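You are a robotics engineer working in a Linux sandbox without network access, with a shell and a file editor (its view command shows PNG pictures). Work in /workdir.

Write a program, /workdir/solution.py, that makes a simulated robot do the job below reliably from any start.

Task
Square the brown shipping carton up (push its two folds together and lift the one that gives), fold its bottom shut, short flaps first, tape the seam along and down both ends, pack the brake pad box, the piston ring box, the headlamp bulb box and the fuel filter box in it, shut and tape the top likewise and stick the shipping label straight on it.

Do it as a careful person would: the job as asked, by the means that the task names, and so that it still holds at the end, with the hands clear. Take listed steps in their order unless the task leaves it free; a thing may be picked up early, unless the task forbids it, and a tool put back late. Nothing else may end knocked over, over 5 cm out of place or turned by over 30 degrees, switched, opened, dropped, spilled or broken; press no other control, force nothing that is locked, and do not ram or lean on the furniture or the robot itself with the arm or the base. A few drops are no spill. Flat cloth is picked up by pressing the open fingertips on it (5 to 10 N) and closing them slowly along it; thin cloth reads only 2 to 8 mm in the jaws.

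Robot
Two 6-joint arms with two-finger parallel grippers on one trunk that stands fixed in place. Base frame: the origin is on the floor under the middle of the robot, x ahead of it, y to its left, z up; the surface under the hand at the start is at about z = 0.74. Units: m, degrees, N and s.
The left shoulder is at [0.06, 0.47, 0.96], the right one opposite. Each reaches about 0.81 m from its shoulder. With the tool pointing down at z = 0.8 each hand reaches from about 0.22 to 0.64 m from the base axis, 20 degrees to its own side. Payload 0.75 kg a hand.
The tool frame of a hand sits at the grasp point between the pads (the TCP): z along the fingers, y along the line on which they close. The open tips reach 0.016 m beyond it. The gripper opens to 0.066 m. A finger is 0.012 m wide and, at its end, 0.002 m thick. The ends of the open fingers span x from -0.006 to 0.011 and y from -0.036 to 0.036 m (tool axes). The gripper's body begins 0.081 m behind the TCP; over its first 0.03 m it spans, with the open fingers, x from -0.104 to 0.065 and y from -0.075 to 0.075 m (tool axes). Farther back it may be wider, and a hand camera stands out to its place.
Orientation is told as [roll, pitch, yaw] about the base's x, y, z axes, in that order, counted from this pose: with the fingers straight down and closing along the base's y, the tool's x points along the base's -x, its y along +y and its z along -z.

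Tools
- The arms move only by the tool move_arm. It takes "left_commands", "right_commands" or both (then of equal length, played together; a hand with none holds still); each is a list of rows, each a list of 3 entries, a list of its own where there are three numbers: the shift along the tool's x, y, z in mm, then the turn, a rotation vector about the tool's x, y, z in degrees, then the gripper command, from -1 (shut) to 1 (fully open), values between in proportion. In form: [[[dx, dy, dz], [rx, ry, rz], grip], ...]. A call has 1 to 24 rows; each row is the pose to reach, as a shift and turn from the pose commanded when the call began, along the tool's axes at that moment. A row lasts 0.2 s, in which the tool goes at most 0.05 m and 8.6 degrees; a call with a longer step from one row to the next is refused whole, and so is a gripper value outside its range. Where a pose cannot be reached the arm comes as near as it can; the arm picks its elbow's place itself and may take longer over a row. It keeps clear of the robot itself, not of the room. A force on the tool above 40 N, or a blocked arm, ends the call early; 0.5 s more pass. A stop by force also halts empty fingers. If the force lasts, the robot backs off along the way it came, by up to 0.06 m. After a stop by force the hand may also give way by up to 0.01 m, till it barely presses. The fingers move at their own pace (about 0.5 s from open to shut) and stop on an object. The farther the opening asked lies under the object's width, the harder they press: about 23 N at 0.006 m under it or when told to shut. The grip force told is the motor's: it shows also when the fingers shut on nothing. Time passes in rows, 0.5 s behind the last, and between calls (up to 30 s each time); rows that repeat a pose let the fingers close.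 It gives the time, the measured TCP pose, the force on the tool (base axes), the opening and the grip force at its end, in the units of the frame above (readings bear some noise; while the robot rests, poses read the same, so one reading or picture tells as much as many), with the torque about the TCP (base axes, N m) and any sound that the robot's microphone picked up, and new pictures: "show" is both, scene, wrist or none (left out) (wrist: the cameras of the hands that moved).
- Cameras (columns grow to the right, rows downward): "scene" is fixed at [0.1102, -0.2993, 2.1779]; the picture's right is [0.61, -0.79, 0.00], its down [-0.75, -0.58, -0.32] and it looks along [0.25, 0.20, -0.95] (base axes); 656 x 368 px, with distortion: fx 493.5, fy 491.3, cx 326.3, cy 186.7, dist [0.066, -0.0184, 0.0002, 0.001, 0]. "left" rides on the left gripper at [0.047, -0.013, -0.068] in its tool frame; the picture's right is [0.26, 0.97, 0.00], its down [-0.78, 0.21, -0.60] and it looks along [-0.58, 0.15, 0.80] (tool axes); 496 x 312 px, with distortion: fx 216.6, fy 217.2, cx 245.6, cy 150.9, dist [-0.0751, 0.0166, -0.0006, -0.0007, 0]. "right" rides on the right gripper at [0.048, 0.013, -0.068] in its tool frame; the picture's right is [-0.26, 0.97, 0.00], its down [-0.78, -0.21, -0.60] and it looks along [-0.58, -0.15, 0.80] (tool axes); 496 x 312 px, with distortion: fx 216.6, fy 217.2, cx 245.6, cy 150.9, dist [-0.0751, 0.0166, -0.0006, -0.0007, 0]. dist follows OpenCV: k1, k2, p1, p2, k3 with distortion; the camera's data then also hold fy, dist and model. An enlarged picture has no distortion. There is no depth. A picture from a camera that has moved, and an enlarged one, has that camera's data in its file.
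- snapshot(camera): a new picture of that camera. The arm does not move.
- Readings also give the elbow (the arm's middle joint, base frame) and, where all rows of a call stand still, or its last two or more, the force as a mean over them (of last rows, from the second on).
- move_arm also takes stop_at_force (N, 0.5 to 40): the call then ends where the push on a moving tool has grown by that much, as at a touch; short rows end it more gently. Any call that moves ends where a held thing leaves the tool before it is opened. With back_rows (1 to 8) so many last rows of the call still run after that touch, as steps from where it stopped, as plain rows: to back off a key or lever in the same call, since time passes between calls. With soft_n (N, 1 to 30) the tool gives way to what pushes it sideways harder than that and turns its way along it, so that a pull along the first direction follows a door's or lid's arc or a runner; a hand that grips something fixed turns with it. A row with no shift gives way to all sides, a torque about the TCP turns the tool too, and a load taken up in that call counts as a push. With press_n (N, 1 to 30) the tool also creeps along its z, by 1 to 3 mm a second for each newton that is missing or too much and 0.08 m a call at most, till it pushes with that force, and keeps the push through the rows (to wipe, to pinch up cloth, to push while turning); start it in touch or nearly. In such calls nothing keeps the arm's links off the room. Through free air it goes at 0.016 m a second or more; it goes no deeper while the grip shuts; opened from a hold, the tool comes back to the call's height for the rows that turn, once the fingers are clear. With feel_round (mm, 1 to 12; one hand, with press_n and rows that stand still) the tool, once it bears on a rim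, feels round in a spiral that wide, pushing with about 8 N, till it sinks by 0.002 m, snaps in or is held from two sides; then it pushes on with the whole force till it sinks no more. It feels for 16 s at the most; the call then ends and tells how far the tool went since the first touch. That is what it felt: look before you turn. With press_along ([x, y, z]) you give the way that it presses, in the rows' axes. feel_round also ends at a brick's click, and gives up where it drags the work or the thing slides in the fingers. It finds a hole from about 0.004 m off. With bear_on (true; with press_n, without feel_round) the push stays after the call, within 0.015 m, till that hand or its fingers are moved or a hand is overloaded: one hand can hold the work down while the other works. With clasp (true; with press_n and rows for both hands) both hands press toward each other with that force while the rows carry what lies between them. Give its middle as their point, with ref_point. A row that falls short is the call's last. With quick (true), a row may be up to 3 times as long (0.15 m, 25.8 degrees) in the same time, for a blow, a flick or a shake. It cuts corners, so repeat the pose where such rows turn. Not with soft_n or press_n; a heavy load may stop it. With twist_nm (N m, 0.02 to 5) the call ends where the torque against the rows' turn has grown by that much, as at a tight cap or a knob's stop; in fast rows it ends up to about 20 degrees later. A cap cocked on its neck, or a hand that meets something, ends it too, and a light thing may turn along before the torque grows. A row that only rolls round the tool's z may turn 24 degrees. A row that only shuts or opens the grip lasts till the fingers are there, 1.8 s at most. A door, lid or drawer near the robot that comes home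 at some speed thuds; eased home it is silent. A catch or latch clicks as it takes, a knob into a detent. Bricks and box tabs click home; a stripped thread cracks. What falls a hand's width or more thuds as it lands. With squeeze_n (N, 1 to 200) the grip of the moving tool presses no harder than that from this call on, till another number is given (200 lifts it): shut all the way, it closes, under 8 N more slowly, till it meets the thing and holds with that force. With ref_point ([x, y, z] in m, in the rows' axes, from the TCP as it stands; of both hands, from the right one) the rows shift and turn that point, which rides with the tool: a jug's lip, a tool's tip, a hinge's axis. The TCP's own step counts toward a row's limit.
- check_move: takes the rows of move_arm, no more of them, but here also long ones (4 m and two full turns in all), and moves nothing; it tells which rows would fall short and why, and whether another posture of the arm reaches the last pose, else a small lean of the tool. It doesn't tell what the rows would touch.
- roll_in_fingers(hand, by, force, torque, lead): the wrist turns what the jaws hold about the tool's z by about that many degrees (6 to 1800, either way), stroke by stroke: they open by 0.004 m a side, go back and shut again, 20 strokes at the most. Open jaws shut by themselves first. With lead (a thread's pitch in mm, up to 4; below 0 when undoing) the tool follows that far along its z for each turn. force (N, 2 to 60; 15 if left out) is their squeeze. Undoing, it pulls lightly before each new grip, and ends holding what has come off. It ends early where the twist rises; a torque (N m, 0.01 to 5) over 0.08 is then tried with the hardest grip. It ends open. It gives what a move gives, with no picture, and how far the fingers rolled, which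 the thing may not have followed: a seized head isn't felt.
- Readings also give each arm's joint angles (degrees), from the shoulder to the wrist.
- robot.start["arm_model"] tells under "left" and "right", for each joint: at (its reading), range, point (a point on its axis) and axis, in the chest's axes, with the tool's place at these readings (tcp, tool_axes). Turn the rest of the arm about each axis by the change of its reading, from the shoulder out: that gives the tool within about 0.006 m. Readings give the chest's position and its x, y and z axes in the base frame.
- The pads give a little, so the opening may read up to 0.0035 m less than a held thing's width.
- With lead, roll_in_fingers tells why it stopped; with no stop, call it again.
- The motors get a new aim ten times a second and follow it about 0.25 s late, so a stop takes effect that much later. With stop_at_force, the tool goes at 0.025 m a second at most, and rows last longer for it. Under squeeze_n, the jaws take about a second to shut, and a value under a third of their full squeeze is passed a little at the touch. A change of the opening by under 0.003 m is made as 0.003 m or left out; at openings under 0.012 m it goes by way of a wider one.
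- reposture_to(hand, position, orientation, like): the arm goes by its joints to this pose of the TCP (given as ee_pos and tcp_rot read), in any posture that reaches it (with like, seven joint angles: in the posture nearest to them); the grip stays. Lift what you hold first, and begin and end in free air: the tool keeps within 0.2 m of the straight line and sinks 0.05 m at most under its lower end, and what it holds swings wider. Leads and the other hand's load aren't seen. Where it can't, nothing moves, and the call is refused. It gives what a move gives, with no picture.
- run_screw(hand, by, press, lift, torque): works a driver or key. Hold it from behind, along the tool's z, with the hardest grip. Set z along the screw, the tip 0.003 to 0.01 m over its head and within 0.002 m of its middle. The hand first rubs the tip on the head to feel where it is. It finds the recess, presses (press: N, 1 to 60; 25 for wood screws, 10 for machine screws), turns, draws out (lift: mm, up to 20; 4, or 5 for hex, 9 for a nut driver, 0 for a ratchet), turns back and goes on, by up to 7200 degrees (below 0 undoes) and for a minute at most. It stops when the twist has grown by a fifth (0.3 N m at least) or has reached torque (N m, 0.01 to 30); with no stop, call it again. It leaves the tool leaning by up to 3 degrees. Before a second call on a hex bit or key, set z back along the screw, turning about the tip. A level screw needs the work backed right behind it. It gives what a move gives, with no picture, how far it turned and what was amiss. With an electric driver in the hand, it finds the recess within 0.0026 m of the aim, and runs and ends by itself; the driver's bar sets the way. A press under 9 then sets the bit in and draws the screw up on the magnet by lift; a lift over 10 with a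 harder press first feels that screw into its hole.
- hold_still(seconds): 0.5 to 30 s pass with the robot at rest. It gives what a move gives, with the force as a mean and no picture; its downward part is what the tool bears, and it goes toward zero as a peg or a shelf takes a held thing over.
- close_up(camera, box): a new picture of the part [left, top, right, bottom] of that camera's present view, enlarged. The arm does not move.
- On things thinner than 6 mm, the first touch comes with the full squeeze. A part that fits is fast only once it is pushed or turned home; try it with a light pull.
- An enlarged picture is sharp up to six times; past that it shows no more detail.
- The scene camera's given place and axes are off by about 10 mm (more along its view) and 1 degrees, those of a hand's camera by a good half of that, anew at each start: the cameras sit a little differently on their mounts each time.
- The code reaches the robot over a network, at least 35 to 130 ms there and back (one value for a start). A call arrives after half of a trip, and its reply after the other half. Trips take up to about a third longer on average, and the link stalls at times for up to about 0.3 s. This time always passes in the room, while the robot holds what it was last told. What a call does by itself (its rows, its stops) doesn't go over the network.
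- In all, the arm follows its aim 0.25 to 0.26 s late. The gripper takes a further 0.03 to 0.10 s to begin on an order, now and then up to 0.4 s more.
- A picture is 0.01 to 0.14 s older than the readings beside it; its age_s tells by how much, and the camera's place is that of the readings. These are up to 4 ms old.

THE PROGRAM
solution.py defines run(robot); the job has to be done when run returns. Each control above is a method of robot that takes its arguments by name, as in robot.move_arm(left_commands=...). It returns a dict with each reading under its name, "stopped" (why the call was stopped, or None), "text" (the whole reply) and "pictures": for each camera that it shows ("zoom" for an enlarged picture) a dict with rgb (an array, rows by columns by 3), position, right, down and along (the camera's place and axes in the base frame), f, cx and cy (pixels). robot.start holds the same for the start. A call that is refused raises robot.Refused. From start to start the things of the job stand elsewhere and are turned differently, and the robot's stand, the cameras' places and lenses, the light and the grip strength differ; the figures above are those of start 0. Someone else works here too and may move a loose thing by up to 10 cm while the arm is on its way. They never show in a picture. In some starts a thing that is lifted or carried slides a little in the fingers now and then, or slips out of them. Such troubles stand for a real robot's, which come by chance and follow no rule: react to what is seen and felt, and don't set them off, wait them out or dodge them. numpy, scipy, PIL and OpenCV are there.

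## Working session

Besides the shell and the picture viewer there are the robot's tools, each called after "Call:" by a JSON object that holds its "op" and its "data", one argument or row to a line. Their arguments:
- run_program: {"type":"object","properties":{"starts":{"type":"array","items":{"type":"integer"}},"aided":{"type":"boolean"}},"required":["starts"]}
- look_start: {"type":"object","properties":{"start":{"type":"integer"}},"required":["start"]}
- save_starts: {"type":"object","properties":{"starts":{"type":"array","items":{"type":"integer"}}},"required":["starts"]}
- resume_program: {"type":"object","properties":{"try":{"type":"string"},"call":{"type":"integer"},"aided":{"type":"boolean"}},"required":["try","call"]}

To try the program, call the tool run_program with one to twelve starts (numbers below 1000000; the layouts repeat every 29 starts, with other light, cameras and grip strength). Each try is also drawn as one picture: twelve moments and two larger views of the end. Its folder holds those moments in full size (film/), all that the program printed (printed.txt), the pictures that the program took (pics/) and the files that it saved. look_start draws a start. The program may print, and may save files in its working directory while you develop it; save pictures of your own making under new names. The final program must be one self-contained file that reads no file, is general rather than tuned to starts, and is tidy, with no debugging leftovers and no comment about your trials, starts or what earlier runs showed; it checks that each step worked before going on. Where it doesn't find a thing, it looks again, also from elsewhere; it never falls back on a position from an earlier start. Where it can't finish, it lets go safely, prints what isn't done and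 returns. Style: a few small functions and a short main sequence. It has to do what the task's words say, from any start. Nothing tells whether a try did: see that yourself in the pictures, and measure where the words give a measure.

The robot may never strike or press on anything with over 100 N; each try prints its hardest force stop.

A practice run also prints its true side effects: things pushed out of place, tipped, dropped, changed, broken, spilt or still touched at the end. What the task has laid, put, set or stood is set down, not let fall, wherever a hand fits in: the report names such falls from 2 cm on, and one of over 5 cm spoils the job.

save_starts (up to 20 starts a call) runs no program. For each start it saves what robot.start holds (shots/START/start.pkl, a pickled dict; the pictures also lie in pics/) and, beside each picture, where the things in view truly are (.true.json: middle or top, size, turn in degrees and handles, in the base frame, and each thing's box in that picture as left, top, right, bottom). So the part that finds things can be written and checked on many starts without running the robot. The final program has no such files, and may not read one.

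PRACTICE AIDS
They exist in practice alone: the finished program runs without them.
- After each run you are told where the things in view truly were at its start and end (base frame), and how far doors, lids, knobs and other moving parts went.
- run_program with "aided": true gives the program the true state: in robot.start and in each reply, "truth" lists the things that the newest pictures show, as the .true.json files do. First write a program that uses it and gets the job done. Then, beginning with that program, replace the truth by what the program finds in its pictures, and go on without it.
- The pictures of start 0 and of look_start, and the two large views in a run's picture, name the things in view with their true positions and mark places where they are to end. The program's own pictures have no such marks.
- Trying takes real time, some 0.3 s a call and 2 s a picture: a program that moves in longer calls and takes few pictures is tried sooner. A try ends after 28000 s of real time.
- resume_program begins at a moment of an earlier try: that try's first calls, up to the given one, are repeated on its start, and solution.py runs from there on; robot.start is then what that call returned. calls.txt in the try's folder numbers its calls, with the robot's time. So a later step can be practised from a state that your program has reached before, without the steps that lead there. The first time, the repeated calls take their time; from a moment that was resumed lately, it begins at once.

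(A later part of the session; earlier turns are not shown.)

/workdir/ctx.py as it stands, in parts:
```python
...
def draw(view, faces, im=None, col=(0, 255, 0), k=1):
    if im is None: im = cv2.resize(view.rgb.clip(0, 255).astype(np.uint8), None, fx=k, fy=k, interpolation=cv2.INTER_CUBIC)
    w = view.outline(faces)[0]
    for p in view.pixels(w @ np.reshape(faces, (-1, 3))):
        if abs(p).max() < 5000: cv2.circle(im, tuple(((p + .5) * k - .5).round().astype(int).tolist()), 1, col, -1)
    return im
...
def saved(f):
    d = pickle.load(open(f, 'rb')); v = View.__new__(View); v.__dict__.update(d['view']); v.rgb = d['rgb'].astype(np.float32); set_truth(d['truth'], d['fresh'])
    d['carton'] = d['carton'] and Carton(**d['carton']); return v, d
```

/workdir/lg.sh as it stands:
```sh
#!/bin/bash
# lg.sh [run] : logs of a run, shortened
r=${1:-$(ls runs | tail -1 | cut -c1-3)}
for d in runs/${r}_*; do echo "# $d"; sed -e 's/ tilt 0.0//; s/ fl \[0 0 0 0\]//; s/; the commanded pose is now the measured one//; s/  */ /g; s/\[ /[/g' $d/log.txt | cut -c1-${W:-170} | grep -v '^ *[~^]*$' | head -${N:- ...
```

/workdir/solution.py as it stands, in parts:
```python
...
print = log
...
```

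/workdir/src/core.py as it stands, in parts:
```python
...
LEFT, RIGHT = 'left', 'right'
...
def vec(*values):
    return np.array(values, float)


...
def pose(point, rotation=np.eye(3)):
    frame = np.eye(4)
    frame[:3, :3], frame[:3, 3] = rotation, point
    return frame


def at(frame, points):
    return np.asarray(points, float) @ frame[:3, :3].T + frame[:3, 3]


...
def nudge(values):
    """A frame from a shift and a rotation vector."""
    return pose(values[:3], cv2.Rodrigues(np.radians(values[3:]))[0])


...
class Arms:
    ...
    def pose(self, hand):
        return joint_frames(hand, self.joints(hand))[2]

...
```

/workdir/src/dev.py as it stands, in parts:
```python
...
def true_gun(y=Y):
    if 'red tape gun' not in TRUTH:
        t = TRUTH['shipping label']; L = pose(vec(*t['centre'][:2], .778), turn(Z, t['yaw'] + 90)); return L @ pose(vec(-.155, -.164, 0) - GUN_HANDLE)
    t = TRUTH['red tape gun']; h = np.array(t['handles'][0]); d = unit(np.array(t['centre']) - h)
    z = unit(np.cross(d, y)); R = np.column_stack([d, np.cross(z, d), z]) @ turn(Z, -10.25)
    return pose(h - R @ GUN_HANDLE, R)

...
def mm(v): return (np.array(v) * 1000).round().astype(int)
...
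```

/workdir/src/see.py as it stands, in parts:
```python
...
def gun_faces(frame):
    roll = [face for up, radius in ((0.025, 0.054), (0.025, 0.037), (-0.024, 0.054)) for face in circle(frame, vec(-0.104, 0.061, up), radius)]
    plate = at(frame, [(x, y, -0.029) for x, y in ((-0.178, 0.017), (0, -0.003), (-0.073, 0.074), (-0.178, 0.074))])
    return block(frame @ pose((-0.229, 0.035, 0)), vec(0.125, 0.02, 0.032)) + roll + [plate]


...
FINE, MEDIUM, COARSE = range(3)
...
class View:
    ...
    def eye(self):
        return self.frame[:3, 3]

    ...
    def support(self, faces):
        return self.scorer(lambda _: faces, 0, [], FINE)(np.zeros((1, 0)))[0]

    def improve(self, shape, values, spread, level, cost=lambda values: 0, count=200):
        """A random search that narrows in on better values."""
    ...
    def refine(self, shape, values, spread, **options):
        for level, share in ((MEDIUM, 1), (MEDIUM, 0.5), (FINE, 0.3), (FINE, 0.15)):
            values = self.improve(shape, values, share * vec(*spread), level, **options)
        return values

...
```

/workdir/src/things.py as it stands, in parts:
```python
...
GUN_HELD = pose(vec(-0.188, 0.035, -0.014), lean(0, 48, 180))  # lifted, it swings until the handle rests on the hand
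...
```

View /workdir/runs/135_start3/film.png

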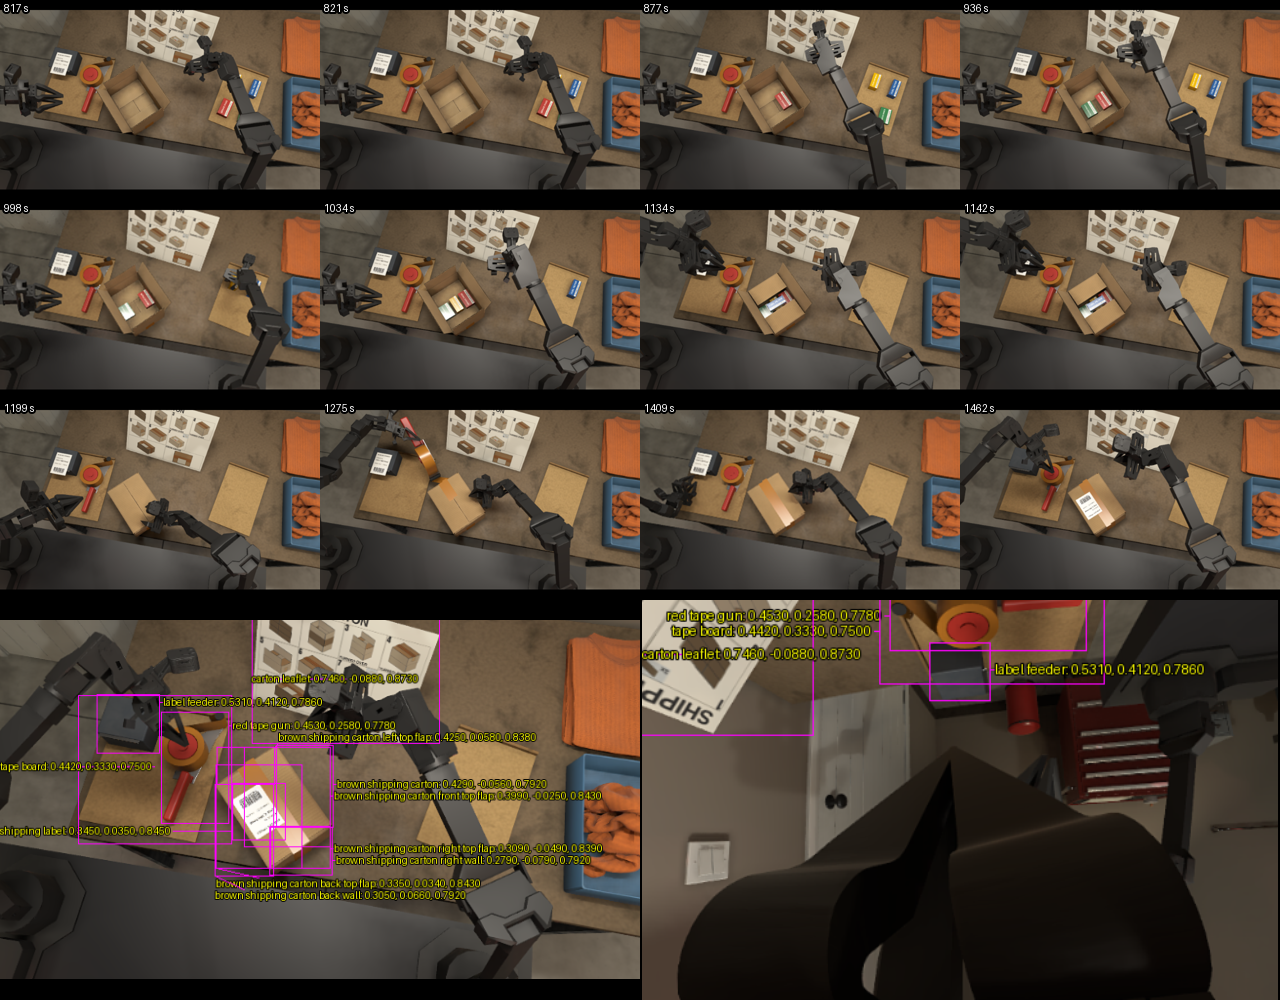

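```bash
cd /workdir && cat sheet.py mont.py t11.py; cat runs/135_start3/printed.txt | tail -20; ls runs/135_start3 | tail -8; ls v | head -50
```

```text
import numpy as np, cv2
from PIL import Image
def sheet(ims, cols, out, size=(480,360), labels=None):
    t=[]
    for k,i in enumerate(ims):
        if i.ndim==2: i=np.dstack([i]*3)
        s=min(size[0]/i.shape[1], size[1]/i.shape[0]); i=cv2.resize(np.ascontiguousarray(i).astype(np.uint8),None,fx=s,fy=s,interpolation=cv2.INTER_AREA if s<1 else cv2.INTER_CUBIC)
        c=np.zeros((size[1],size[0],3),np.uint8); c[:i.shape[0],:i.shape[1]]=i[:size[1],:size[0]]
        if labels: cv2.putText(c,str(labels[k]),(3,13),0,.42,(0,255,255),1)
        t.append(c)
    while len(t)%cols: t.append(t[0]*0)
    Image.fromarray(np.vstack([np.hstack(t[k:k+cols]) for k in range(0,len(t),cols)])).save(out)
import sys
from PIL import Image, ImageDraw
out,cols=sys.argv[1],int(sys.argv[2])
fs=sys.argv[3:]
sc=1.0
if fs[0].startswith('x'): 
    try: sc=float(fs[0][1:]); fs=fs[1:]
    except: pass
ims=[Image.open(f).convert('RGB') for f in fs]
ims=[i.resize((int(i.width*sc),int(i.height*sc)),Image.LANCZOS) for i in ims]
w=max(i.width for i in ims);h=max(i.height for i in ims)
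rows=(len(ims)+cols-1)//cols
M=Image.new('RGB',(w*cols,h*rows))
for k,i in enumerate(ims):
    ImageDraw.Draw(i).text((3,3),fs[k].split('/')[-1],fill=(0,255,255))
    M.paste(i,((k%cols)*w,(k//cols)*h))
M.save(out)
exec(open('ctx.py').read())
fs = sorted(glob.glob(f'runs/{sys.argv[1]}/*{sys.argv[2]}*.pkl'))[slice(*eval(sys.argv[3]))] if len(sys.argv) > 3 else sorted(glob.glob(f'runs/{sys.argv[1]}/*{sys.argv[2]}*.pkl'))
ims = []
for f in fs:
    v, d = saved(f); im = v.rgb.astype(np.uint8).copy(); im[cv2.Canny(v.covered * 255, 50, 100) > 0] = (255, 0, 255); ims.append(im)
montage(ims, 3, 'v/a.png', (496, 312), [f.split('/')[-1][:-4] for f in fs])
calls.txt
film
film.png
log.txt
pics
printed.txt
solution.py
state.pkl
a.png
a0.png
a1.png
a15.png
a3.png
b.png
cal13.pkl
cal28.pkl
cal37.pkl
cal5.pkl
cal52.pkl
cal60.pkl
cams0.pkl
cams15.pkl
cams3.pkl
e0.txt
e1.txt
fix.pkl
layouts.txt
m.png
m0.png
m1.png
m2.png
o1.txt
obs.pkl
s0.png
s1.png
s2.png
s3.png
w0.png
w1.png
w2.png
w3.png
```

```bash
cd /workdir && export OMP_NUM_THREADS=1 && python3 - <<'E'
exec(open('ctx.py').read())
from PIL import Image
ims=[np.array(Image.open(f)) for f in sorted(glob.glob('runs/135_start3/09*png')+glob.glob('runs/135_start3/08*png'))]
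for f in ['0877_put_gun_back_scene','0925_stick_label_scene','0850_tape_seam_left']:
    ims.append(saved(f'runs/135_start3/{f}.pkl')[0].rgb.astype(np.uint8))
montage(ims,3,'v/a.png',(520,390))
E
N=100 ./lg.sh 135; cat v/layouts.txt | head -40
```

```text
# runs/135_start3
== 12 pack 486 t=820
 488 (0.375,0.011) az 43 sh 92 based fl [4 0 -24 -26] m 52 
 496 brake pad box [434 -427] 162 m 11 err [-1 -3 0] -1
 502 brake pad box [403 -430] 164 m 5 err [-2 -1 0] -1
 507 brake pad box [404 -431] 165 m 8 err [-1 -2 0] 0
 524 (0.375,0.011) az 43 sh 92 based fl [4 1 -25 -26] m 52 pad [2 -40 -31] y1
 528 brake pad box [405 -19] 43 m 7 err [1 -2 1] -1
 539 piston ring box [411 -524] 170 m 7 err [-1 -2 0] 0
 547 piston ring box [411 -523] 170 m 7 err [-1 -1 0] 0
 564 (0.375,0.011) az 43 sh 92 based fl [4 0 -25 -25] m 53 pad [2 -40 -31] y1 ring [1 43 -35] y-1
 568 piston ring box [346 39] 41 m 6 err [0 -4 1] -1
 579 headlamp bulb box [580 -462] 167 m 10 err [-1 -4 0] -1
 599 headlamp bulb box [580 -460] 168 m 7 err [-1 -2 0] 0
 615 (0.373,0.007) az 43 sh 92 based fl [3 1 -24 -26] m 53 pad [5 -56 -31] y0 ring [5 60 -36] y0 t3 bulb [6 2 -27] y0 t3
 619 headlamp bulb box [376 9] 43 m 5 err [0 -4 2] 0
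 622 (0.372,0.007) az 43 sh 92 based fl [4 0 -24 -25] m 53 pad [6 -56 -31] y0 ring [5 60 -36] y0 t3 bulb [7 2 -27] y0 t3
 630 fuel filter box [558 -558] 165 m 9 err [0 -2 0] 0
 638 fuel filter box [556 -558] 164 m 9 err [-2 -2 0] -1
 653 (0.373,0.007) az 43 sh 92 based fl [4 1 -25 -25] m 54 pad [5 -56 -31] y0 ring [5 60 -36] y0 t3 bulb [7 2 -27] y0 t3 filter [3 2 11] y89 t3
 657 fuel filter box [372 8] 135 m 7 err [-1 -3 3] 3
== 13 fold_short_flaps 657 t=1084
 685 (0.369,0.004) az 43 sh 92 based fl [91 95 -24 -25] m 54 pad [6 -57 -31] y0 ring [5 60 -36] y0 t3 bulb [6 2 -28] y0 t3 filter [3 3 11] y89 t3
== 14 fold_long_flaps 685 t=1130
 687 (0.369,0.004) az 43 sh 92 based fl [90 95 -24 -26] m 54 pad [6 -57 -31] y0 ring [5 60 -36] y0 t3 bulb [7 2 -28] y0 t3 filter [3 3 11] y89 t3
 720 (0.368,0.004) az 43 sh 92 based m 19 pad [7 -57 -31] y0 ring [5 59 -37] y0 t3 bulb [7 1 -28] y0 t3 filter [3 2 11] y89 t3
 730 (0.367,0.004) az 43 sh 92 based fl [90 90 90 86] m 15 pad [8 -58 -31] y0 ring [5 59 -37] y0 t3 bulb [8 1 -28] y0 t3 filter [4 2 11] y89 t3
== 15 take_gun 730 t=1197
 737 tape gun [346 250] -5 m 15 err [-5 -1 0] 0
== 16 tape_seam 745 t=1230
 held err: nominal [2 1 -12] fit [2 1 -12]
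 held err: nominal [5 1 -19] fit [5 1 -19]
 held err: nominal [2 12 -5] fit [2 12 -5]
 held err: nominal [-2 8 -9] fit [-2 8 -9]
== 17 put_gun_back 869 t=1364
 877 tape gun [357 247] -6 m 24 err [165 400 -269] -85
== 18 take_label 877 t=1381
 879 label [501 408] -1 m 24 err [-3 -5 0] 1
 886 label [502 413] -2 m 11 err [-2 0 0] 0
== 19 stick_label 899 t=1425
 926 (0.367,0.001) az 44 sh 92 based fl [89 90 90 86] m 18 pad [6 -56 -31] y0 ring [5 60 -37] y0 t3 bulb [6 2 -28] y0 t3 filter [2 2 11] y89 t3
== end call 926 t 1459.7
0 [ 0.1102 -0.2993  2.1779]
     brake pad box [0.385, -0.308, 0.764] [0.085, 0.052, 0.03] -11.0 
     brown shipping carton inside [0.425, 0.125, 0.828] [0.228, 0.158] -90.0 
     piston ring box [0.372, -0.407, 0.76] [0.075, 0.055, 0.022] -4.0 
     headlamp bulb box [0.534, -0.327, 0.769] [0.078, 0.04, 0.04] -6.0 
     fuel filter box [0.521, -0.426, 0.768] [0.088, 0.038, 0.038] -9.0 
     shipping label [0.555, 0.522, 0.824] [0.076, 0.114, 0.0] -90.0 
     brown shipping carton left wall [0.47, 0.16, 0.749] [0.47, 0.075, 0.75] [-1.0, 0.0, 0.0] 2.0
     brown shipping carton back wall [0.47, -0.045, 0.752] [0.47, -0.165, 0.75] [-1.0, 0.0, 0.0] 178.0
     spares board [0.463, -0.368, 0.75] [0.21, 0.34, 0.021] -97.0 
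     red tape gun [0.494, 0.375, 0.778] [0.307, 0.125, 0.058] 0.0 [[0.4, 0.358, 0.778]]
1 [-0.0857 -0.1327  2.1484]
     brake pad box [0.54, -0.304, 0.764] [0.085, 0.052, 0.03] -94.0 
     brown shipping carton inside [0.365, 0.11, 0.828] [0.228, 0.158] -99.0 
     piston ring box [0.44, -0.305, 0.76] [0.075, 0.055, 0.022] -87.0 
     headlamp bulb box [0.541, -0.454, 0.769] [0.078, 0.04, 0.04] -89.0 
     fuel filter box [0.441, -0.455, 0.768] [0.088, 0.038, 0.038] -92.0 
     shipping label [0.498, 0.51, 0.824] [0.076, 0.114, 0.0] -89.0 
     brown shipping carton back wall [0.383, -0.064, 0.752] [0.365, -0.183, 0.75] [-0.99, 0.15, 0.0] 178.0
     brown shipping carton left wall [0.414, 0.138, 0.749] [0.401, 0.054, 0.75] [-0.99, 0.15, 0.0] 2.0
     red tape gun [0.438, 0.363, 0.778] [0.307, 0.125, 0.058] 1.0 [[0.345, 0.344, 0.778]]
     spares board [0.491, -0.389, 0.75] [0.21, 0.34, 0.021] -180.0 
2 [ 0.1981 -0.0921  1.8794]
     brake pad box [0.516, -0.458, 0.764] [0.085, 0.052, 0.03] 172.0 
     brown shipping carton inside [0.402, 0.001, 0.828] [0.228, 0.158] -95.0 
     piston ring box [0.523, -0.358, 0.76] [0.075, 0.055, 0.022] 179.0 
     headlamp bulb box [0.366, -0.447, 0.769] [0.078, 0.04, 0.04] 177.0 
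     fuel filter box [0.374, -0.347, 0.768] [0.088, 0.038, 0.038] 174.0 
     shipping label [0.496, 0.459, 0.824] [0.076, 0.114, 0.0] -93.0 
     brown shipping carton left wall [0.449, 0.032, 0.749] [0.442, -0.053, 0.75] [-1.0, 0.08, 0.0] 2.0
     brown shipping carton back wall [0.432, -0.172, 0.752] [0.422, -0.292, 0.75] [-1.0, 0.08, 0.0] 178.0
     spares board [0.435, -0.402, 0.75] [0.21, 0.34, 0.021] 86.0 
     red tape gun [0.427, 0.316, 0.778] [0.307, 0.125, 0.058] -3.0 [[0.333, 0.303, 0.778]]
3 [ 0.0898 -0.1536  1.8794]
     brake pad box [0.435, -0.424, 0.764] [0.085, 0.052, 0.03] -17.0 
     brown shipping carton inside [0.37, -0.008, 0.828] [0.228, 0.158] -96.0 
     piston ring box [0.412, -0.522, 0.76] [0.075, 0.055, 0.022] -10.0 
     headlamp bulb box [0.581, -0.458, 0.769] [0.078, 0.04, 0.04] -12.0 
     fuel filter box [0.558, -0.556, 0.768] [0.088, 0.038, 0.038] -15.0 
     shipping label [0.504, 0.413, 0.824] [0.076, 0.114, 0.0] -92.0 
```

View /workdir/v/a.png

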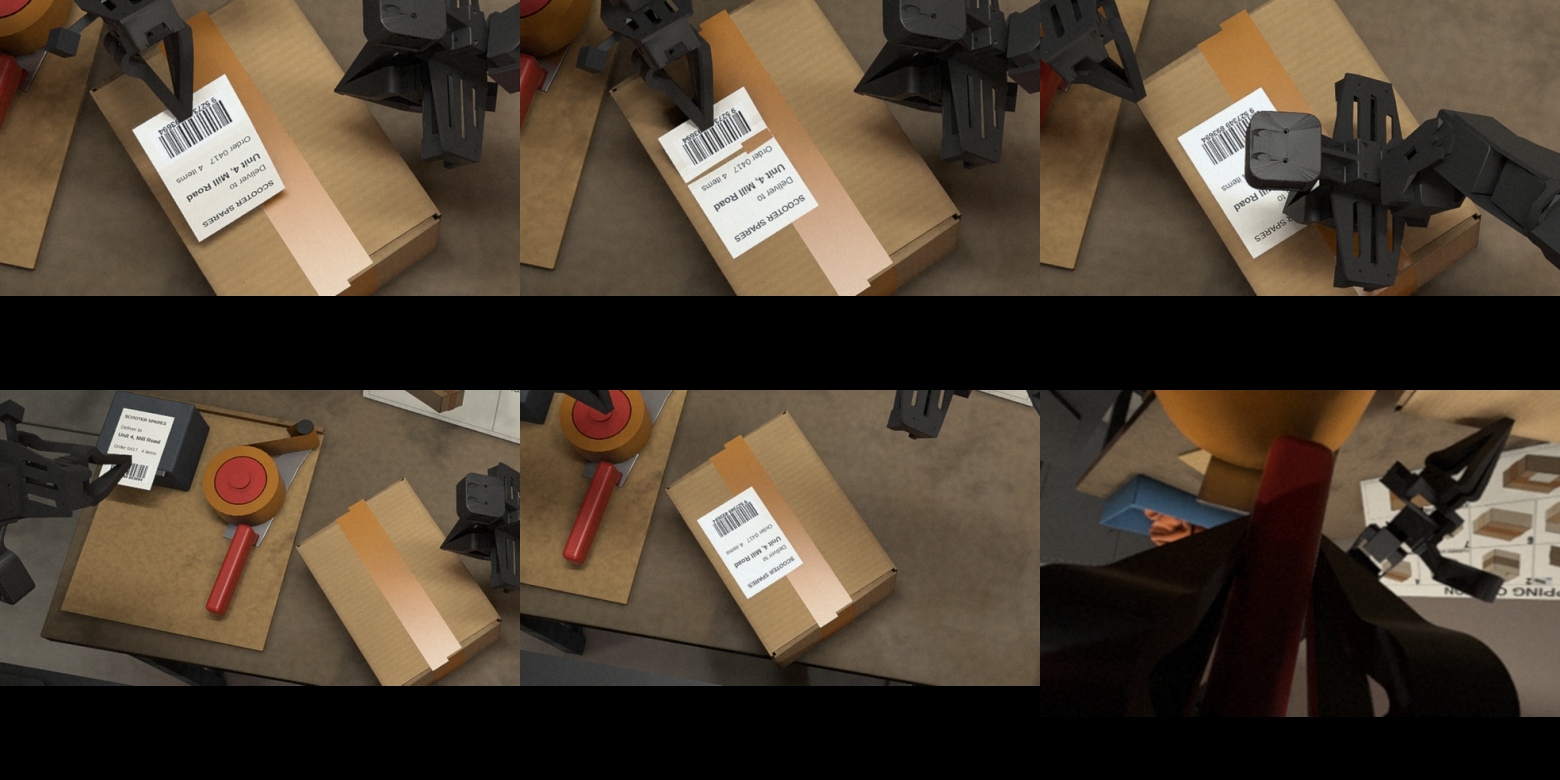

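```bash
cd /workdir && for d in runs/12[5-9]_* runs/13*; do echo $d $(stat -c %y $d/solution.py | cut -c12-19) $(stat -c %y $d/film.png | cut -c12-19) $(tail -1 $d/log.txt); done; python3 - <<'E'
exec(open('ctx.py').read())
v,d=saved('runs/135_start3/0925_stick_label_scene.pkl')
for k,t in d['truth'].items(): print(k, {a:b for a,b in t.items() if a not in('name','box')})
E
grep -h "fl \[" runs/11[0-9]_*/log.txt | tail -5; tail -5 runs/135_start3/calls.txt
```

```text
runs/125_start15 13:20:47 00:00:00 == end call 184 t 299.5
runs/126_start15 13:23:30 00:00:00 == end call 430 t 548.6
runs/127_start15 13:29:39 00:00:00 == end call 393 t 478.9
runs/128_start15 13:34:09 00:00:00 == end call 458 t 591.6
runs/129_start15 13:40:16 00:00:00 == end call 438 t 549.2
runs/129_start3 13:40:15 00:00:00 == end call 484 t 635.0
runs/129_start8 13:40:16 00:00:00 == end call 206 t 362.0
runs/130_start0 13:53:47 00:00:00 == end call 205 t 330.1
runs/130_start15 13:53:47 00:00:00 == end call 212 t 360.6
runs/130_start3 13:53:46 00:00:00 == end call 206 t 328.4
runs/131_start13 15:04:13 00:00:00 == end call 90 t 180.5
runs/131_start28 15:04:13 00:00:00 == end call 83 t 151.8
runs/131_start37 15:04:13 00:00:00 == end call 94 t 172.4
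runs/131_start5 15:04:13 00:00:00 == end call 94 t 186.6
runs/131_start52 15:04:30 00:00:00 == end call 88 t 164.7
runs/131_start60 15:04:30 00:00:00 == end call 90 t 168.1
runs/132_start3 15:15:18 00:00:00 == end call 484 t 816.9
runs/133_start3 15:29:30 00:00:00 == end call 603 t 997.2
runs/134_start3 15:58:38 00:00:00 == end call 507 t 844.2
runs/135_start3 16:00:17 00:00:00 == end call 926 t 1459.7
brown shipping carton {'centre': [0.429, -0.056, 0.792], 'size': [0.24, 0.101, 0.004], 'yaw': -136.0, 'tilt': 90, 'foot_top_z': [0.742, 0.843]}
brake pad box {'centre': [0.411, -0.035, 0.762], 'size': [0.085, 0.052, 0.03], 'yaw': 44.0, 'tilt': 0, 'foot_top_z': [0.747, 0.777]}
inside {'top': [0.369, 0.006, 0.748], 'size': [0.228, 0.158], 'yaw': -136.0}
piston ring box {'centre': [0.329, 0.048, 0.756], 'size': [0.075, 0.055, 0.022], 'yaw': 44.0, 'tilt': 3, 'foot_top_z': [0.743, 0.769]}
headlamp bulb box {'centre': [0.37, 0.007, 0.765], 'size': [0.078, 0.04, 0.04], 'yaw': 44.0, 'tilt': 3, 'foot_top_z': [0.743, 0.787]}
fuel filter box {'centre': [0.367, 0.004, 0.804], 'size': [0.088, 0.038, 0.038], 'yaw': -47.0, 'tilt': 3, 'foot_top_z': [0.784, 0.824]}
shipping label {'centre': [0.345, 0.035, 0.845], 'size': [0.076, 0.114, 0.0], 'yaw': 134.0, 'tilt': 0, 'foot_top_z': [0.844, 0.846]}
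front top flap {'centre': [0.399, -0.025, 0.843], 'handles': [[0.375, 0.0, 0.843]], 'moves': 'turns', 'axis': [-0.72, -0.69, 0.0], 'pivot': [0.429, -0.056, 0.843], 'now': 90.2, 'shut_open': [90.0, 0.0]}
right top flap {'centre': [0.309, -0.049, 0.839], 'handles': [[0.333, -0.024, 0.839]], 'moves': 'turns', 'axis': [-0.71, 0.7, 0.0], 'pivot': [0.279, -0.08, 0.839], 'now': 90.1, 'shut_open': [90.0, 0.0]}
carton leaflet {'centre': [0.746, -0.088, 0.873], 'size': [0.42, 0.193, 0.265], 'yaw': -99.0, 'tilt': 0, 'foot_top_z': [0.74, 1.005]}
front bottom flap {'centre': [0.4, -0.023, 0.742], 'handles': [[0.405, 0.029, 0.742]], 'moves': 'turns', 'axis': [0.73, 0.68, 0.0], 'pivot': [0.43, -0.054, 0.742], 'now': 90.0, 'shut_open': [90.0, 0.0]}
right wall {'centre': [0.279, -0.076, 0.792], 'moves': 'turns', 'axis': [0.0, 0.0, -1.0], 'pivot': [0.341, -0.135, 0.792], 'now': 88.1, 'shut_open': [90.0, 0.0]}
left top flap {'centre': [0.425, 0.058, 0.838], 'handles': [[0.401, 0.033, 0.838]], 'moves': 'turns', 'axis': [0.71, -0.7, 0.0], 'pivot': [0.455, 0.089, 0.839], 'now': 91.1, 'shut_open': [90.0, 0.0]}
back top flap {'centre': [0.335, 0.034, 0.843], 'handles': [[0.359, 0.009, 0.843]], 'moves': 'turns', 'axis': [0.72, 0.69, 0.0], 'pivot': [0.305, 0.066, 0.843], 'now': 90.3, 'shut_open': [90.0, 0.0]}
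right bottom flap {'centre': [0.31, -0.046, 0.745], 'handles': [[0.354, -0.04, 0.745]], 'moves': 'turns', 'axis': [0.71, -0.71, 0.0], 'pivot': [0.28, -0.076, 0.746], 'now': 89.8, 'shut_open': [90.0, 0.0]}
left wall {'centre': [0.455, 0.089, 0.792], 'moves': 'turns', 'axis': [0.0, 0.0, -1.0], 'pivot': [0.393, 0.147, 0.792], 'now': 88.1, 'shut_open': [90.0, 0.0]}
left bottom flap {'centre': [0.425, 0.058, 0.745], 'handles': [[0.381, 0.052, 0.745]], 'moves': 'turns', 'axis': [-0.71, 0.7, 0.0], 'pivot': [0.455, 0.089, 0.746], 'now': 89.7, 'shut_open': [90.0, 0.0]}
back bottom flap {'centre': [0.335, 0.034, 0.742], 'handles': [[0.331, -0.018, 0.742]], 'moves': 'turns', 'axis': [-0.72, -0.69, 0.0], 'pivot': [0.305, 0.066, 0.742], 'now': 90.0, 'shut_open': [90.0, 0.0]}
back wall {'centre': [0.305, 0.066, 0.792], 'moves': 'turns', 'axis': [0.0, 0.0, -1.0], 'pivot': [0.22, -0.019, 0.792], 'now': 91.9, 'shut_open': [90.0, 0.0]}
spares board {'centre': [0.507, -0.492, 0.75], 'size': [0.21, 0.34, 0.021], 'yaw': -103.0, 'tilt': 0, 'foot_top_z': [0.74, 0.761]}
red tape gun {'centre': [0.453, 0.258, 0.778], 'size': [0.307, 0.125, 0.058], 'yaw': -6.0, 'tilt': 0, 'foot_top_z': [0.749, 0.807], 'handles': [[0.358, 0.252, 0.778]]}
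tape board {'centre': [0.442, 0.333, 0.75], 'size': [0.3, 0.35, 0.021], 'yaw': -92.0, 'tilt': 0, 'foot_top_z': [0.74, 0.761]}
label feeder {'centre': [0.53, 0.412, 0.786], 'size': [0.12, 0.118, 0.075], 'yaw': -92.0, 'tilt': 0, 'foot_top_z': [0.749, 0.824]}
laundry basket {'centre': [0.465, -0.845, 0.782], 'size': [0.272, 0.332, 0.085], 'yaw': -90.0, 'tilt': 0, 'foot_top_z': [0.74, 0.825]}
orange work t-shirt {'centre': [0.482, -0.843, 0.788], 'corners': [[0.36, -0.74, 0.745], [0.433, -0.966, 0.747], [0.571, -0.907, 0.813], [0.546, -0.728, 0.756]], 'top_z': 0.877, 'own_corners': [[0.481, -0.715, 0.754], [0.507, -0.851, 0.746], [0.36, -0.74, 0.745], [0.547, -0.764, 0.745]], 'lies_open': 0.13, 'neck': [0.453, -0.972, 0.749]}
folded work t-shirt {'centre': [0.871, -0.834, 0.749], 'size': [0.286, 0.372, 0.02], 'yaw': -91.0, 'tilt': 0, 'foot_top_z': [0.736, 0.762]}
  200  R [ 26 -46  76] F[-12   2   0] g66 (0.429,0.015) az 47 sh 88 fl [92 90 65 90]  
  205 reached R [63 12 72] F[-2  1 -2] g66 (0.428,0.016) az 47 sh 88 fl [92 90 70 90]  
  207  R [62 14 57] F[-18   1  24] g66 (0.428,0.016) az 47 sh 88 fl [92 94 82 90]  
  209  L [-17 117 131] F[-2 -7  0] g0 R [62 13 57] F[-15   1  26] g66 (0.429,0.016) az 47 sh 88 fl [92 95 82 90]  
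211 look (0.429,0.016) az 47 sh 88 fl [92 95 82 90] 
922 1454.6 s move_arm
923 1458.0 s move_arm
924 1459.7 s move_arm
925 1459.8 s close_up
926 1462.3 s snapshot
```

```bash
cd /workdir && export OMP_NUM_THREADS=1 && cat t10.py t8.py; cat dry2.py | head -60; python3 - <<'E'
exec(open('ctx.py').read())
ims=[]
for f in sorted(glob.glob('runs/13[25]_start3/*tape_seam_scene.pkl')):
    v,d=saved(f); H=d['hands'][LEFT]; T=true_gun(-H[:3,1]); model=np.array(gun_faces(np.eye(4)))
    held=d['held']
    fr=lambda values: nudge(vec(0,0,0,0,values[0],0))@inv(held)@pose(values[1]*X)
    shape=lambda values: at(H@fr(values),model); spread=vec(3,.005); cost=lambda values:.25*((values/spread)**2).sum(-1)
    vals=v.refine(shape,v.improve(shape,0*spread,2*spread,COARSE,cost),spread,cost=cost)
    e=lambda G: mm(T[:3,:3].T@(G-T)[:3,3])
    print(f[5:8],f[-24:-20],vals,'support',round(v.support(shape(vals)),1),'at nominal',round(v.support(shape(0*spread)),1),'at truth',round(v.support(at(T,model)),1),'err',e(H@inv(held)),e(H@fr(vals)))
    ims.append(draw(v,shape(vals),draw(v,at(T,model),col=(255,0,255))))
montage(ims,4,'v/a.png',(400,300))
E
```

```text
exec(open('ctx.py').read())
for f in sorted(glob.glob(f'runs/{sys.argv[1]}*/*tape_seam_scene.pkl')):
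    v, d = saved(f); H = d['hands'][LEFT]
    if 'red tape gun' not in FRESH: continue
    T = true_gun(-H[:3, 1]); e = lambda held: mm(T[:3, :3].T @ ((H @ inv(held) - T)[:3, 3])); print(f[5:22], e(GUN_HELD), e(v.held_gun(H, GUN_HELD)), e(v.held_gun(H, GUN_HELD @ nudge(vec(0,0,0,0,6,0)))), e(v.held_gun(H, GUN_HELD @ nudge(vec(0,0,0,0,-6,0)))))
exec(open('ctx.py').read())
ims, labs = [], []
for f in sorted(glob.glob(f'runs/{sys.argv[1]}/*tape_seam*.pkl'))[:8]:
    v, d = saved(f); H = d['hands'][LEFT]; model = np.array(gun_faces(np.eye(4)))
    if 'scene' in f:
        T = true_gun(-H[:3, 1]); im = draw(v, at(H @ inv(GUN_HELD), model), draw(v, at(H @ inv(v.held_gun(H, GUN_HELD)), model)), (255, 0, 255)); im = draw(v, at(T, model), im, (0, 200, 255))
    else:
        v.rgb = 255 * (v.rgb / 255) ** .6; im = draw(v, at(H @ inv(GUN_HELD), model), None, (255, 0, 255)); im = draw(v, at(T, model), im, (0, 200, 255))
    ims.append(im); labs.append(f[-30:])
montage(ims[:4], 2, 'v/a.png', (800, 480), labs)
"""Kinematic dry run of solution.py on layouts: dry2.py [layouts]. Reports reach, joint limits, leans forced by reach, near collisions."""
import sys, os, pickle, numpy as np
sys.path.insert(0, '/workdir'); from lay import layout
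src = open('/workdir/solution.py').read(); os.makedirs('/tmp/dry', exist_ok=True); os.chdir('/tmp/dry')
def one(n):
    g = {'__name__': 'builtins', 'DRY': True}; exec(src, g); g.pop('STATE', None); globals().update({k: v for k, v in g.items() if not k.startswith('__') and k not in ('print', 'run', 'ALL', 'ERR', 'TIMES')})
    s0 = pickle.load(open(f'/workdir/shots/{n}/start.pkl', 'rb')); T = layout(n); W = {}
    lab = T['shipping label']; L = pose(vec(*lab['centre']), turn(Z, lab['yaw'] + 90)); H = pose(vec(*at(L, (-.155, -.164, 0))[:2], .778), L[:3, :3])
    a, b = np.array(T['left wall']['pivot']), np.array(T['back wall']['pivot']); m = a + (b - a) / .24 * .035
    things = {'stand': (pose(vec(-.1, 0, .74)), vec(.26, .6, .093)), 'table': (pose(vec(.6, 0, .7)), vec(.4, 1, .03)), 'feeder': (shifted(L, vec(.012, 0, -.04)), vec(.045, .045, .036)), 'leaflet': (pose(vec(H[0, 3] + .45, m[1], .8)), vec(.06, .22, .2)),
              'gun': (H @ pose(vec(.13, .026, 0)), vec(.054, .054, .029)), 'handle': (H @ pose(vec(.1, -.005, 0)), vec(.15, .03, .02))}
    for k in GOODS:
        if k in T: things[k[:6]] = (pose(T[k]['centre'], turn(Z, T[k]['yaw'])), GOODS[k] / 2)
    def warn(kind, v):
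        os.environ.get("V") and __import__("builtins").print(DEV["n"], DEV["step"], kind, round(v), Fake.me.T["left"][:3,3], Fake.me.q["left"].round()); k = (DEV["step"], kind); W[k] = max(W.get(k, -1e9), v)
    class Fake:
        class Refused(Exception): pass
        def __init__(s):
            s.q = {h: np.delete(s0[h + '_joint angles'], 2) for h in SIDE}; s.T = {h: joint_frames(h, s.q[h])[2] for h in SIDE}; s.t = 0; s.start = s.reply(); Fake.me = s
        def reply(s):
            r = dict(stopped=None, text='heard: rip', time_s=round(s.t), pictures=dict(s0['pictures']))
            for h in SIDE:
                r[h + '_ee_pos'] = backed(s.T[h], TIP)[:3, 3] - SAG * Z; r[h + '_tcp_rot'] = Rotation.from_matrix(s.T[h][:3, :3] @ DOWN).as_euler('xyz', degrees=True)
                r[h + '_ft_force'] = r[h + '_torque'] = [0, 0, 0]; r[h + '_finger_gap'] = DEV.get('gap', .004); r[h + '_joint angles'] = np.insert(s.q[h], 2, 0)
            return r
        def check(s, h, q):
            over = np.maximum(q - HIGHEST, LOWEST - q)
            if over.max() > -2: warn(f'{h[0]} limit q{over.argmax()}', over.max())
            c, r = arm_balls(h, q); keep = np.ones(len(r), bool); keep[[14, 17]] = False; c = c - SAG * Z
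            for k, box in things.items():
                if k in DEV.get('ignore', ()): continue
                d = (box_distance(c, *box) - r)[keep].min()
                if d < .005: warn(f'{h[0]} hits {k}', -d * 1000)
            o = LEFT if h == RIGHT else RIGHT; c2, r2 = arm_balls(o, s.q[o]); d = (norm(c[:, None] - c2, axis=-1) - r2 - r[:, None])[keep][:, keep].min()
            if d < .005: warn('arms touch', -d * 1000)
        def move_arm(s, **k):
            P = {h: [backed(backed(s.T[h], TIP) @ pose(np.array(r[0]) / 1000, Rotation.from_rotvec(r[1], degrees=True).as_matrix()), -TIP) for r in k[h + '_commands']] for h in SIDE if h + '_commands' in k}
            n = len(next(iter(P.values())))
            for i in range(n):
                for h in P:
                    d = apart(backed(s.T[h], TIP), backed(P[h][i], TIP))
                    if d[0] > .05 or d[1] > 8.6: warn('row too long', d[1])
                    q = following(h, P[h][i], s.q[h]); j = np.abs(q - s.q[h]).max()
                    if j > 30: warn(f'{h[0]} jump', j)
                    s.q[h], s.T[h] = q, P[h][i]
                for h in P: s.check(h, s.q[h])
            s.t += .2 * n + .5
            return s.reply()
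        def reposture_to(s, hand, position, orientation, like):
            q = np.delete(like, 2)
            for u in np.linspace(s.q[hand], q, 8): s.check(hand, u)
            s.t += 1 + np.abs(q - s.q[hand]).max() / 50; s.q[hand] = q; s.T[hand] = joint_frames(hand, q)[2]
            return s.reply()
        def __getattr__(s, n): return lambda **k: s.reply()
    class Believe(TruthSight):
        def shot(s, *a, **k): pass
        def carton(s, guess, *o): return guess
        def flat_carton(s): return Carton(m[0], m[1], azimuth(a - b), 2, True)
        def gun(s): return H @ pose(-GUN_HANDLE)
        def label(s): return L
132 0288 [-6.777  0.004] support 1.1 at nominal -4.1 at truth -9.1 err [ 2 -6 17] [ 8 -6 -6]
132 0324 [4.095 0.001] support 1.1 at nominal -4.1 at truth -7.4 err [ 10  -4 -18] [11 -4 -4]
132 0345 [-2.595  0.002] support 3.8 at nominal -5.6 at truth -9.9 err [ 9  7 -2] [ 12   7 -11]
132 0378 [1.834 0.001] support 1.5 at nominal -1.8 at truth -1.4 err [ 10   2 -20] [ 11   2 -14]
135 0748 [5.098 0.01 ] support 2.8 at nominal -11.9 at truth -8.4 err [  3   2 -11] [11  2  6]
135 0785 [ 7.432 -0.001] support -1.3 at nominal -4.1 at truth -2.4 err [  6   1 -18] [3 1 6]
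135 0825 [2.044 0.013] support 3.9 at nominal -6.0 at truth -10.8 err [ 2 12 -5] [14 13  2]
135 0848 [-3.269  0.002] support 1.7 at nominal -1.0 at truth -1.7 err [-2  8 -9] [  1   8 -20]
```

View /workdir/v/a.png

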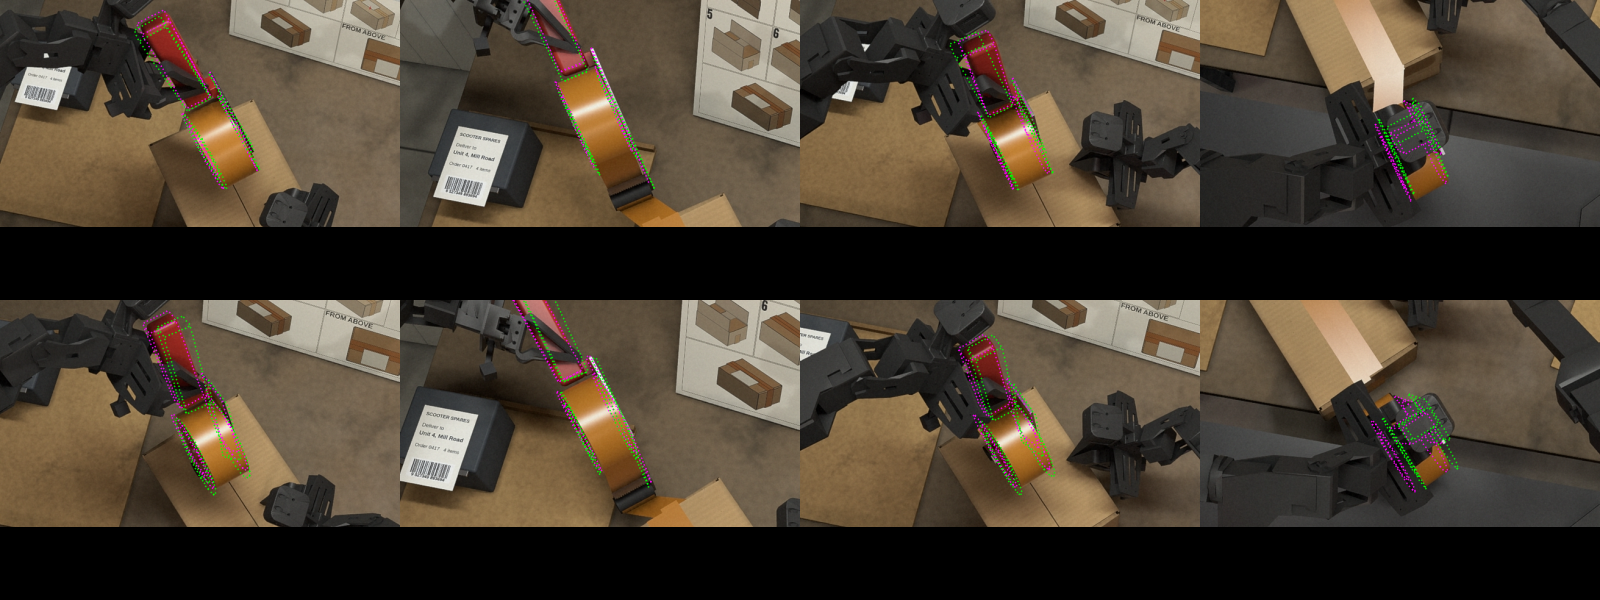

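```bash
cd /workdir && export OMP_NUM_THREADS=1 && grep held runs/132_start3/log.txt; ls runs/13[25]_start3/*tape_seam_left.pkl; python3 - <<'E'
exec(open('ctx.py').read())
ims=[]
for f in sorted(glob.glob('runs/13[25]_start3/*tape_seam_left.pkl')):
    v,d=saved(f); H=d['hands'][LEFT]; T=true_gun(-H[:3,1]); model=np.array(gun_faces(np.eye(4)))
    held=GUN_HELD; v.covered*=0
    fr=lambda values: nudge(vec(0,0,0,0,values[0],0))@inv(held)@pose(values[1]*X+values[2]*Z)
    shape=lambda values: at(H@fr(values),model); spread=vec(3,.005,.002); cost=lambda values:.25*((values/spread)**2).sum(-1)
    vals=v.refine(shape,v.improve(shape,0*spread,2*spread,COARSE,cost),spread,cost=cost)
    e=lambda G: mm(T[:3,:3].T@(G-T)[:3,3]); K=inv(T)@H
    print(f[5:8],f[-23:-19],vals,'support',round(v.support(shape(vals)),1),'at nominal',round(v.support(shape(0*spread)),1),'err',e(H@inv(held)),e(H@fr(vals)),'true held',mm(K[:3,3]),round(np.degrees(np.arctan2(K[0,2],-K[2,2])),1))
    v.rgb=255*(v.rgb/255)**.6
    ims.append(draw(v,shape(vals),draw(v,shape(0*spread),col=(255,0,255))))
montage(ims,3,'v/a.png',(496,312))
E
```

```text
   held err: nominal [ 1 -6 16] fit [  8  -6 -17]
   held err: nominal [ 5 -4 17] fit [11 -4 -7]
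   held err: nominal [ 2  5 20] fit [ 12   5 -18]
   held err: nominal [ 0  1 18] fit [  9   2 -17]
runs/132_start3/0290_tape_seam_left.pkl
runs/132_start3/0326_tape_seam_left.pkl
runs/132_start3/0347_tape_seam_left.pkl
runs/132_start3/0380_tape_seam_left.pkl
runs/135_start3/0750_tape_seam_left.pkl
runs/135_start3/0787_tape_seam_left.pkl
runs/135_start3/0827_tape_seam_left.pkl
runs/135_start3/0850_tape_seam_left.pkl
132 0290 [-1.337  0.002 -0.003] support 7.8 at nominal 3.3 err [ 0  1 -1] [ 2  1 -8] true held [-188   38  -16] 48.2
132 0326 [-0.898  0.001 -0.002] support 3.4 at nominal 1.4 err [3 3 0] [ 5  3 -6] true held [-184   40  -16] 48.5
132 0347 [ 0.431  0.001 -0.001] support 1.5 at nominal 0.3 err [ 1 12  3] [ 2 12  3] true held [-188   37  -16] 49.5
132 0380 [-0.343  0.001 -0.002] support 1.5 at nominal 0.4 err [-1  8  0] [ 0  8 -2] true held [-190   35  -19] 49.7
135 0750 [-1.656  0.     0.001] support 5.3 at nominal 3.4 err [  2   1 -12] [  2   1 -17] true held [-186   38  -21] 46.5
135 0787 [-0.198 -0.    -0.   ] support 2.8 at nominal 2.3 err [  5   1 -19] [  5   1 -20] true held [-183   38  -19] 43.9
135 0827 [-0.924  0.004 -0.001] support 1.4 at nominal -6.1 err [ 2 12 -5] [ 6 12 -9] true held [-187   37  -20] 48.4
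135 0850 [-0.93   0.003 -0.   ] support 1.3 at nominal -6.3 err [-2  8 -9] [  2   8 -12] true held [-191   36  -24] 48.3
```

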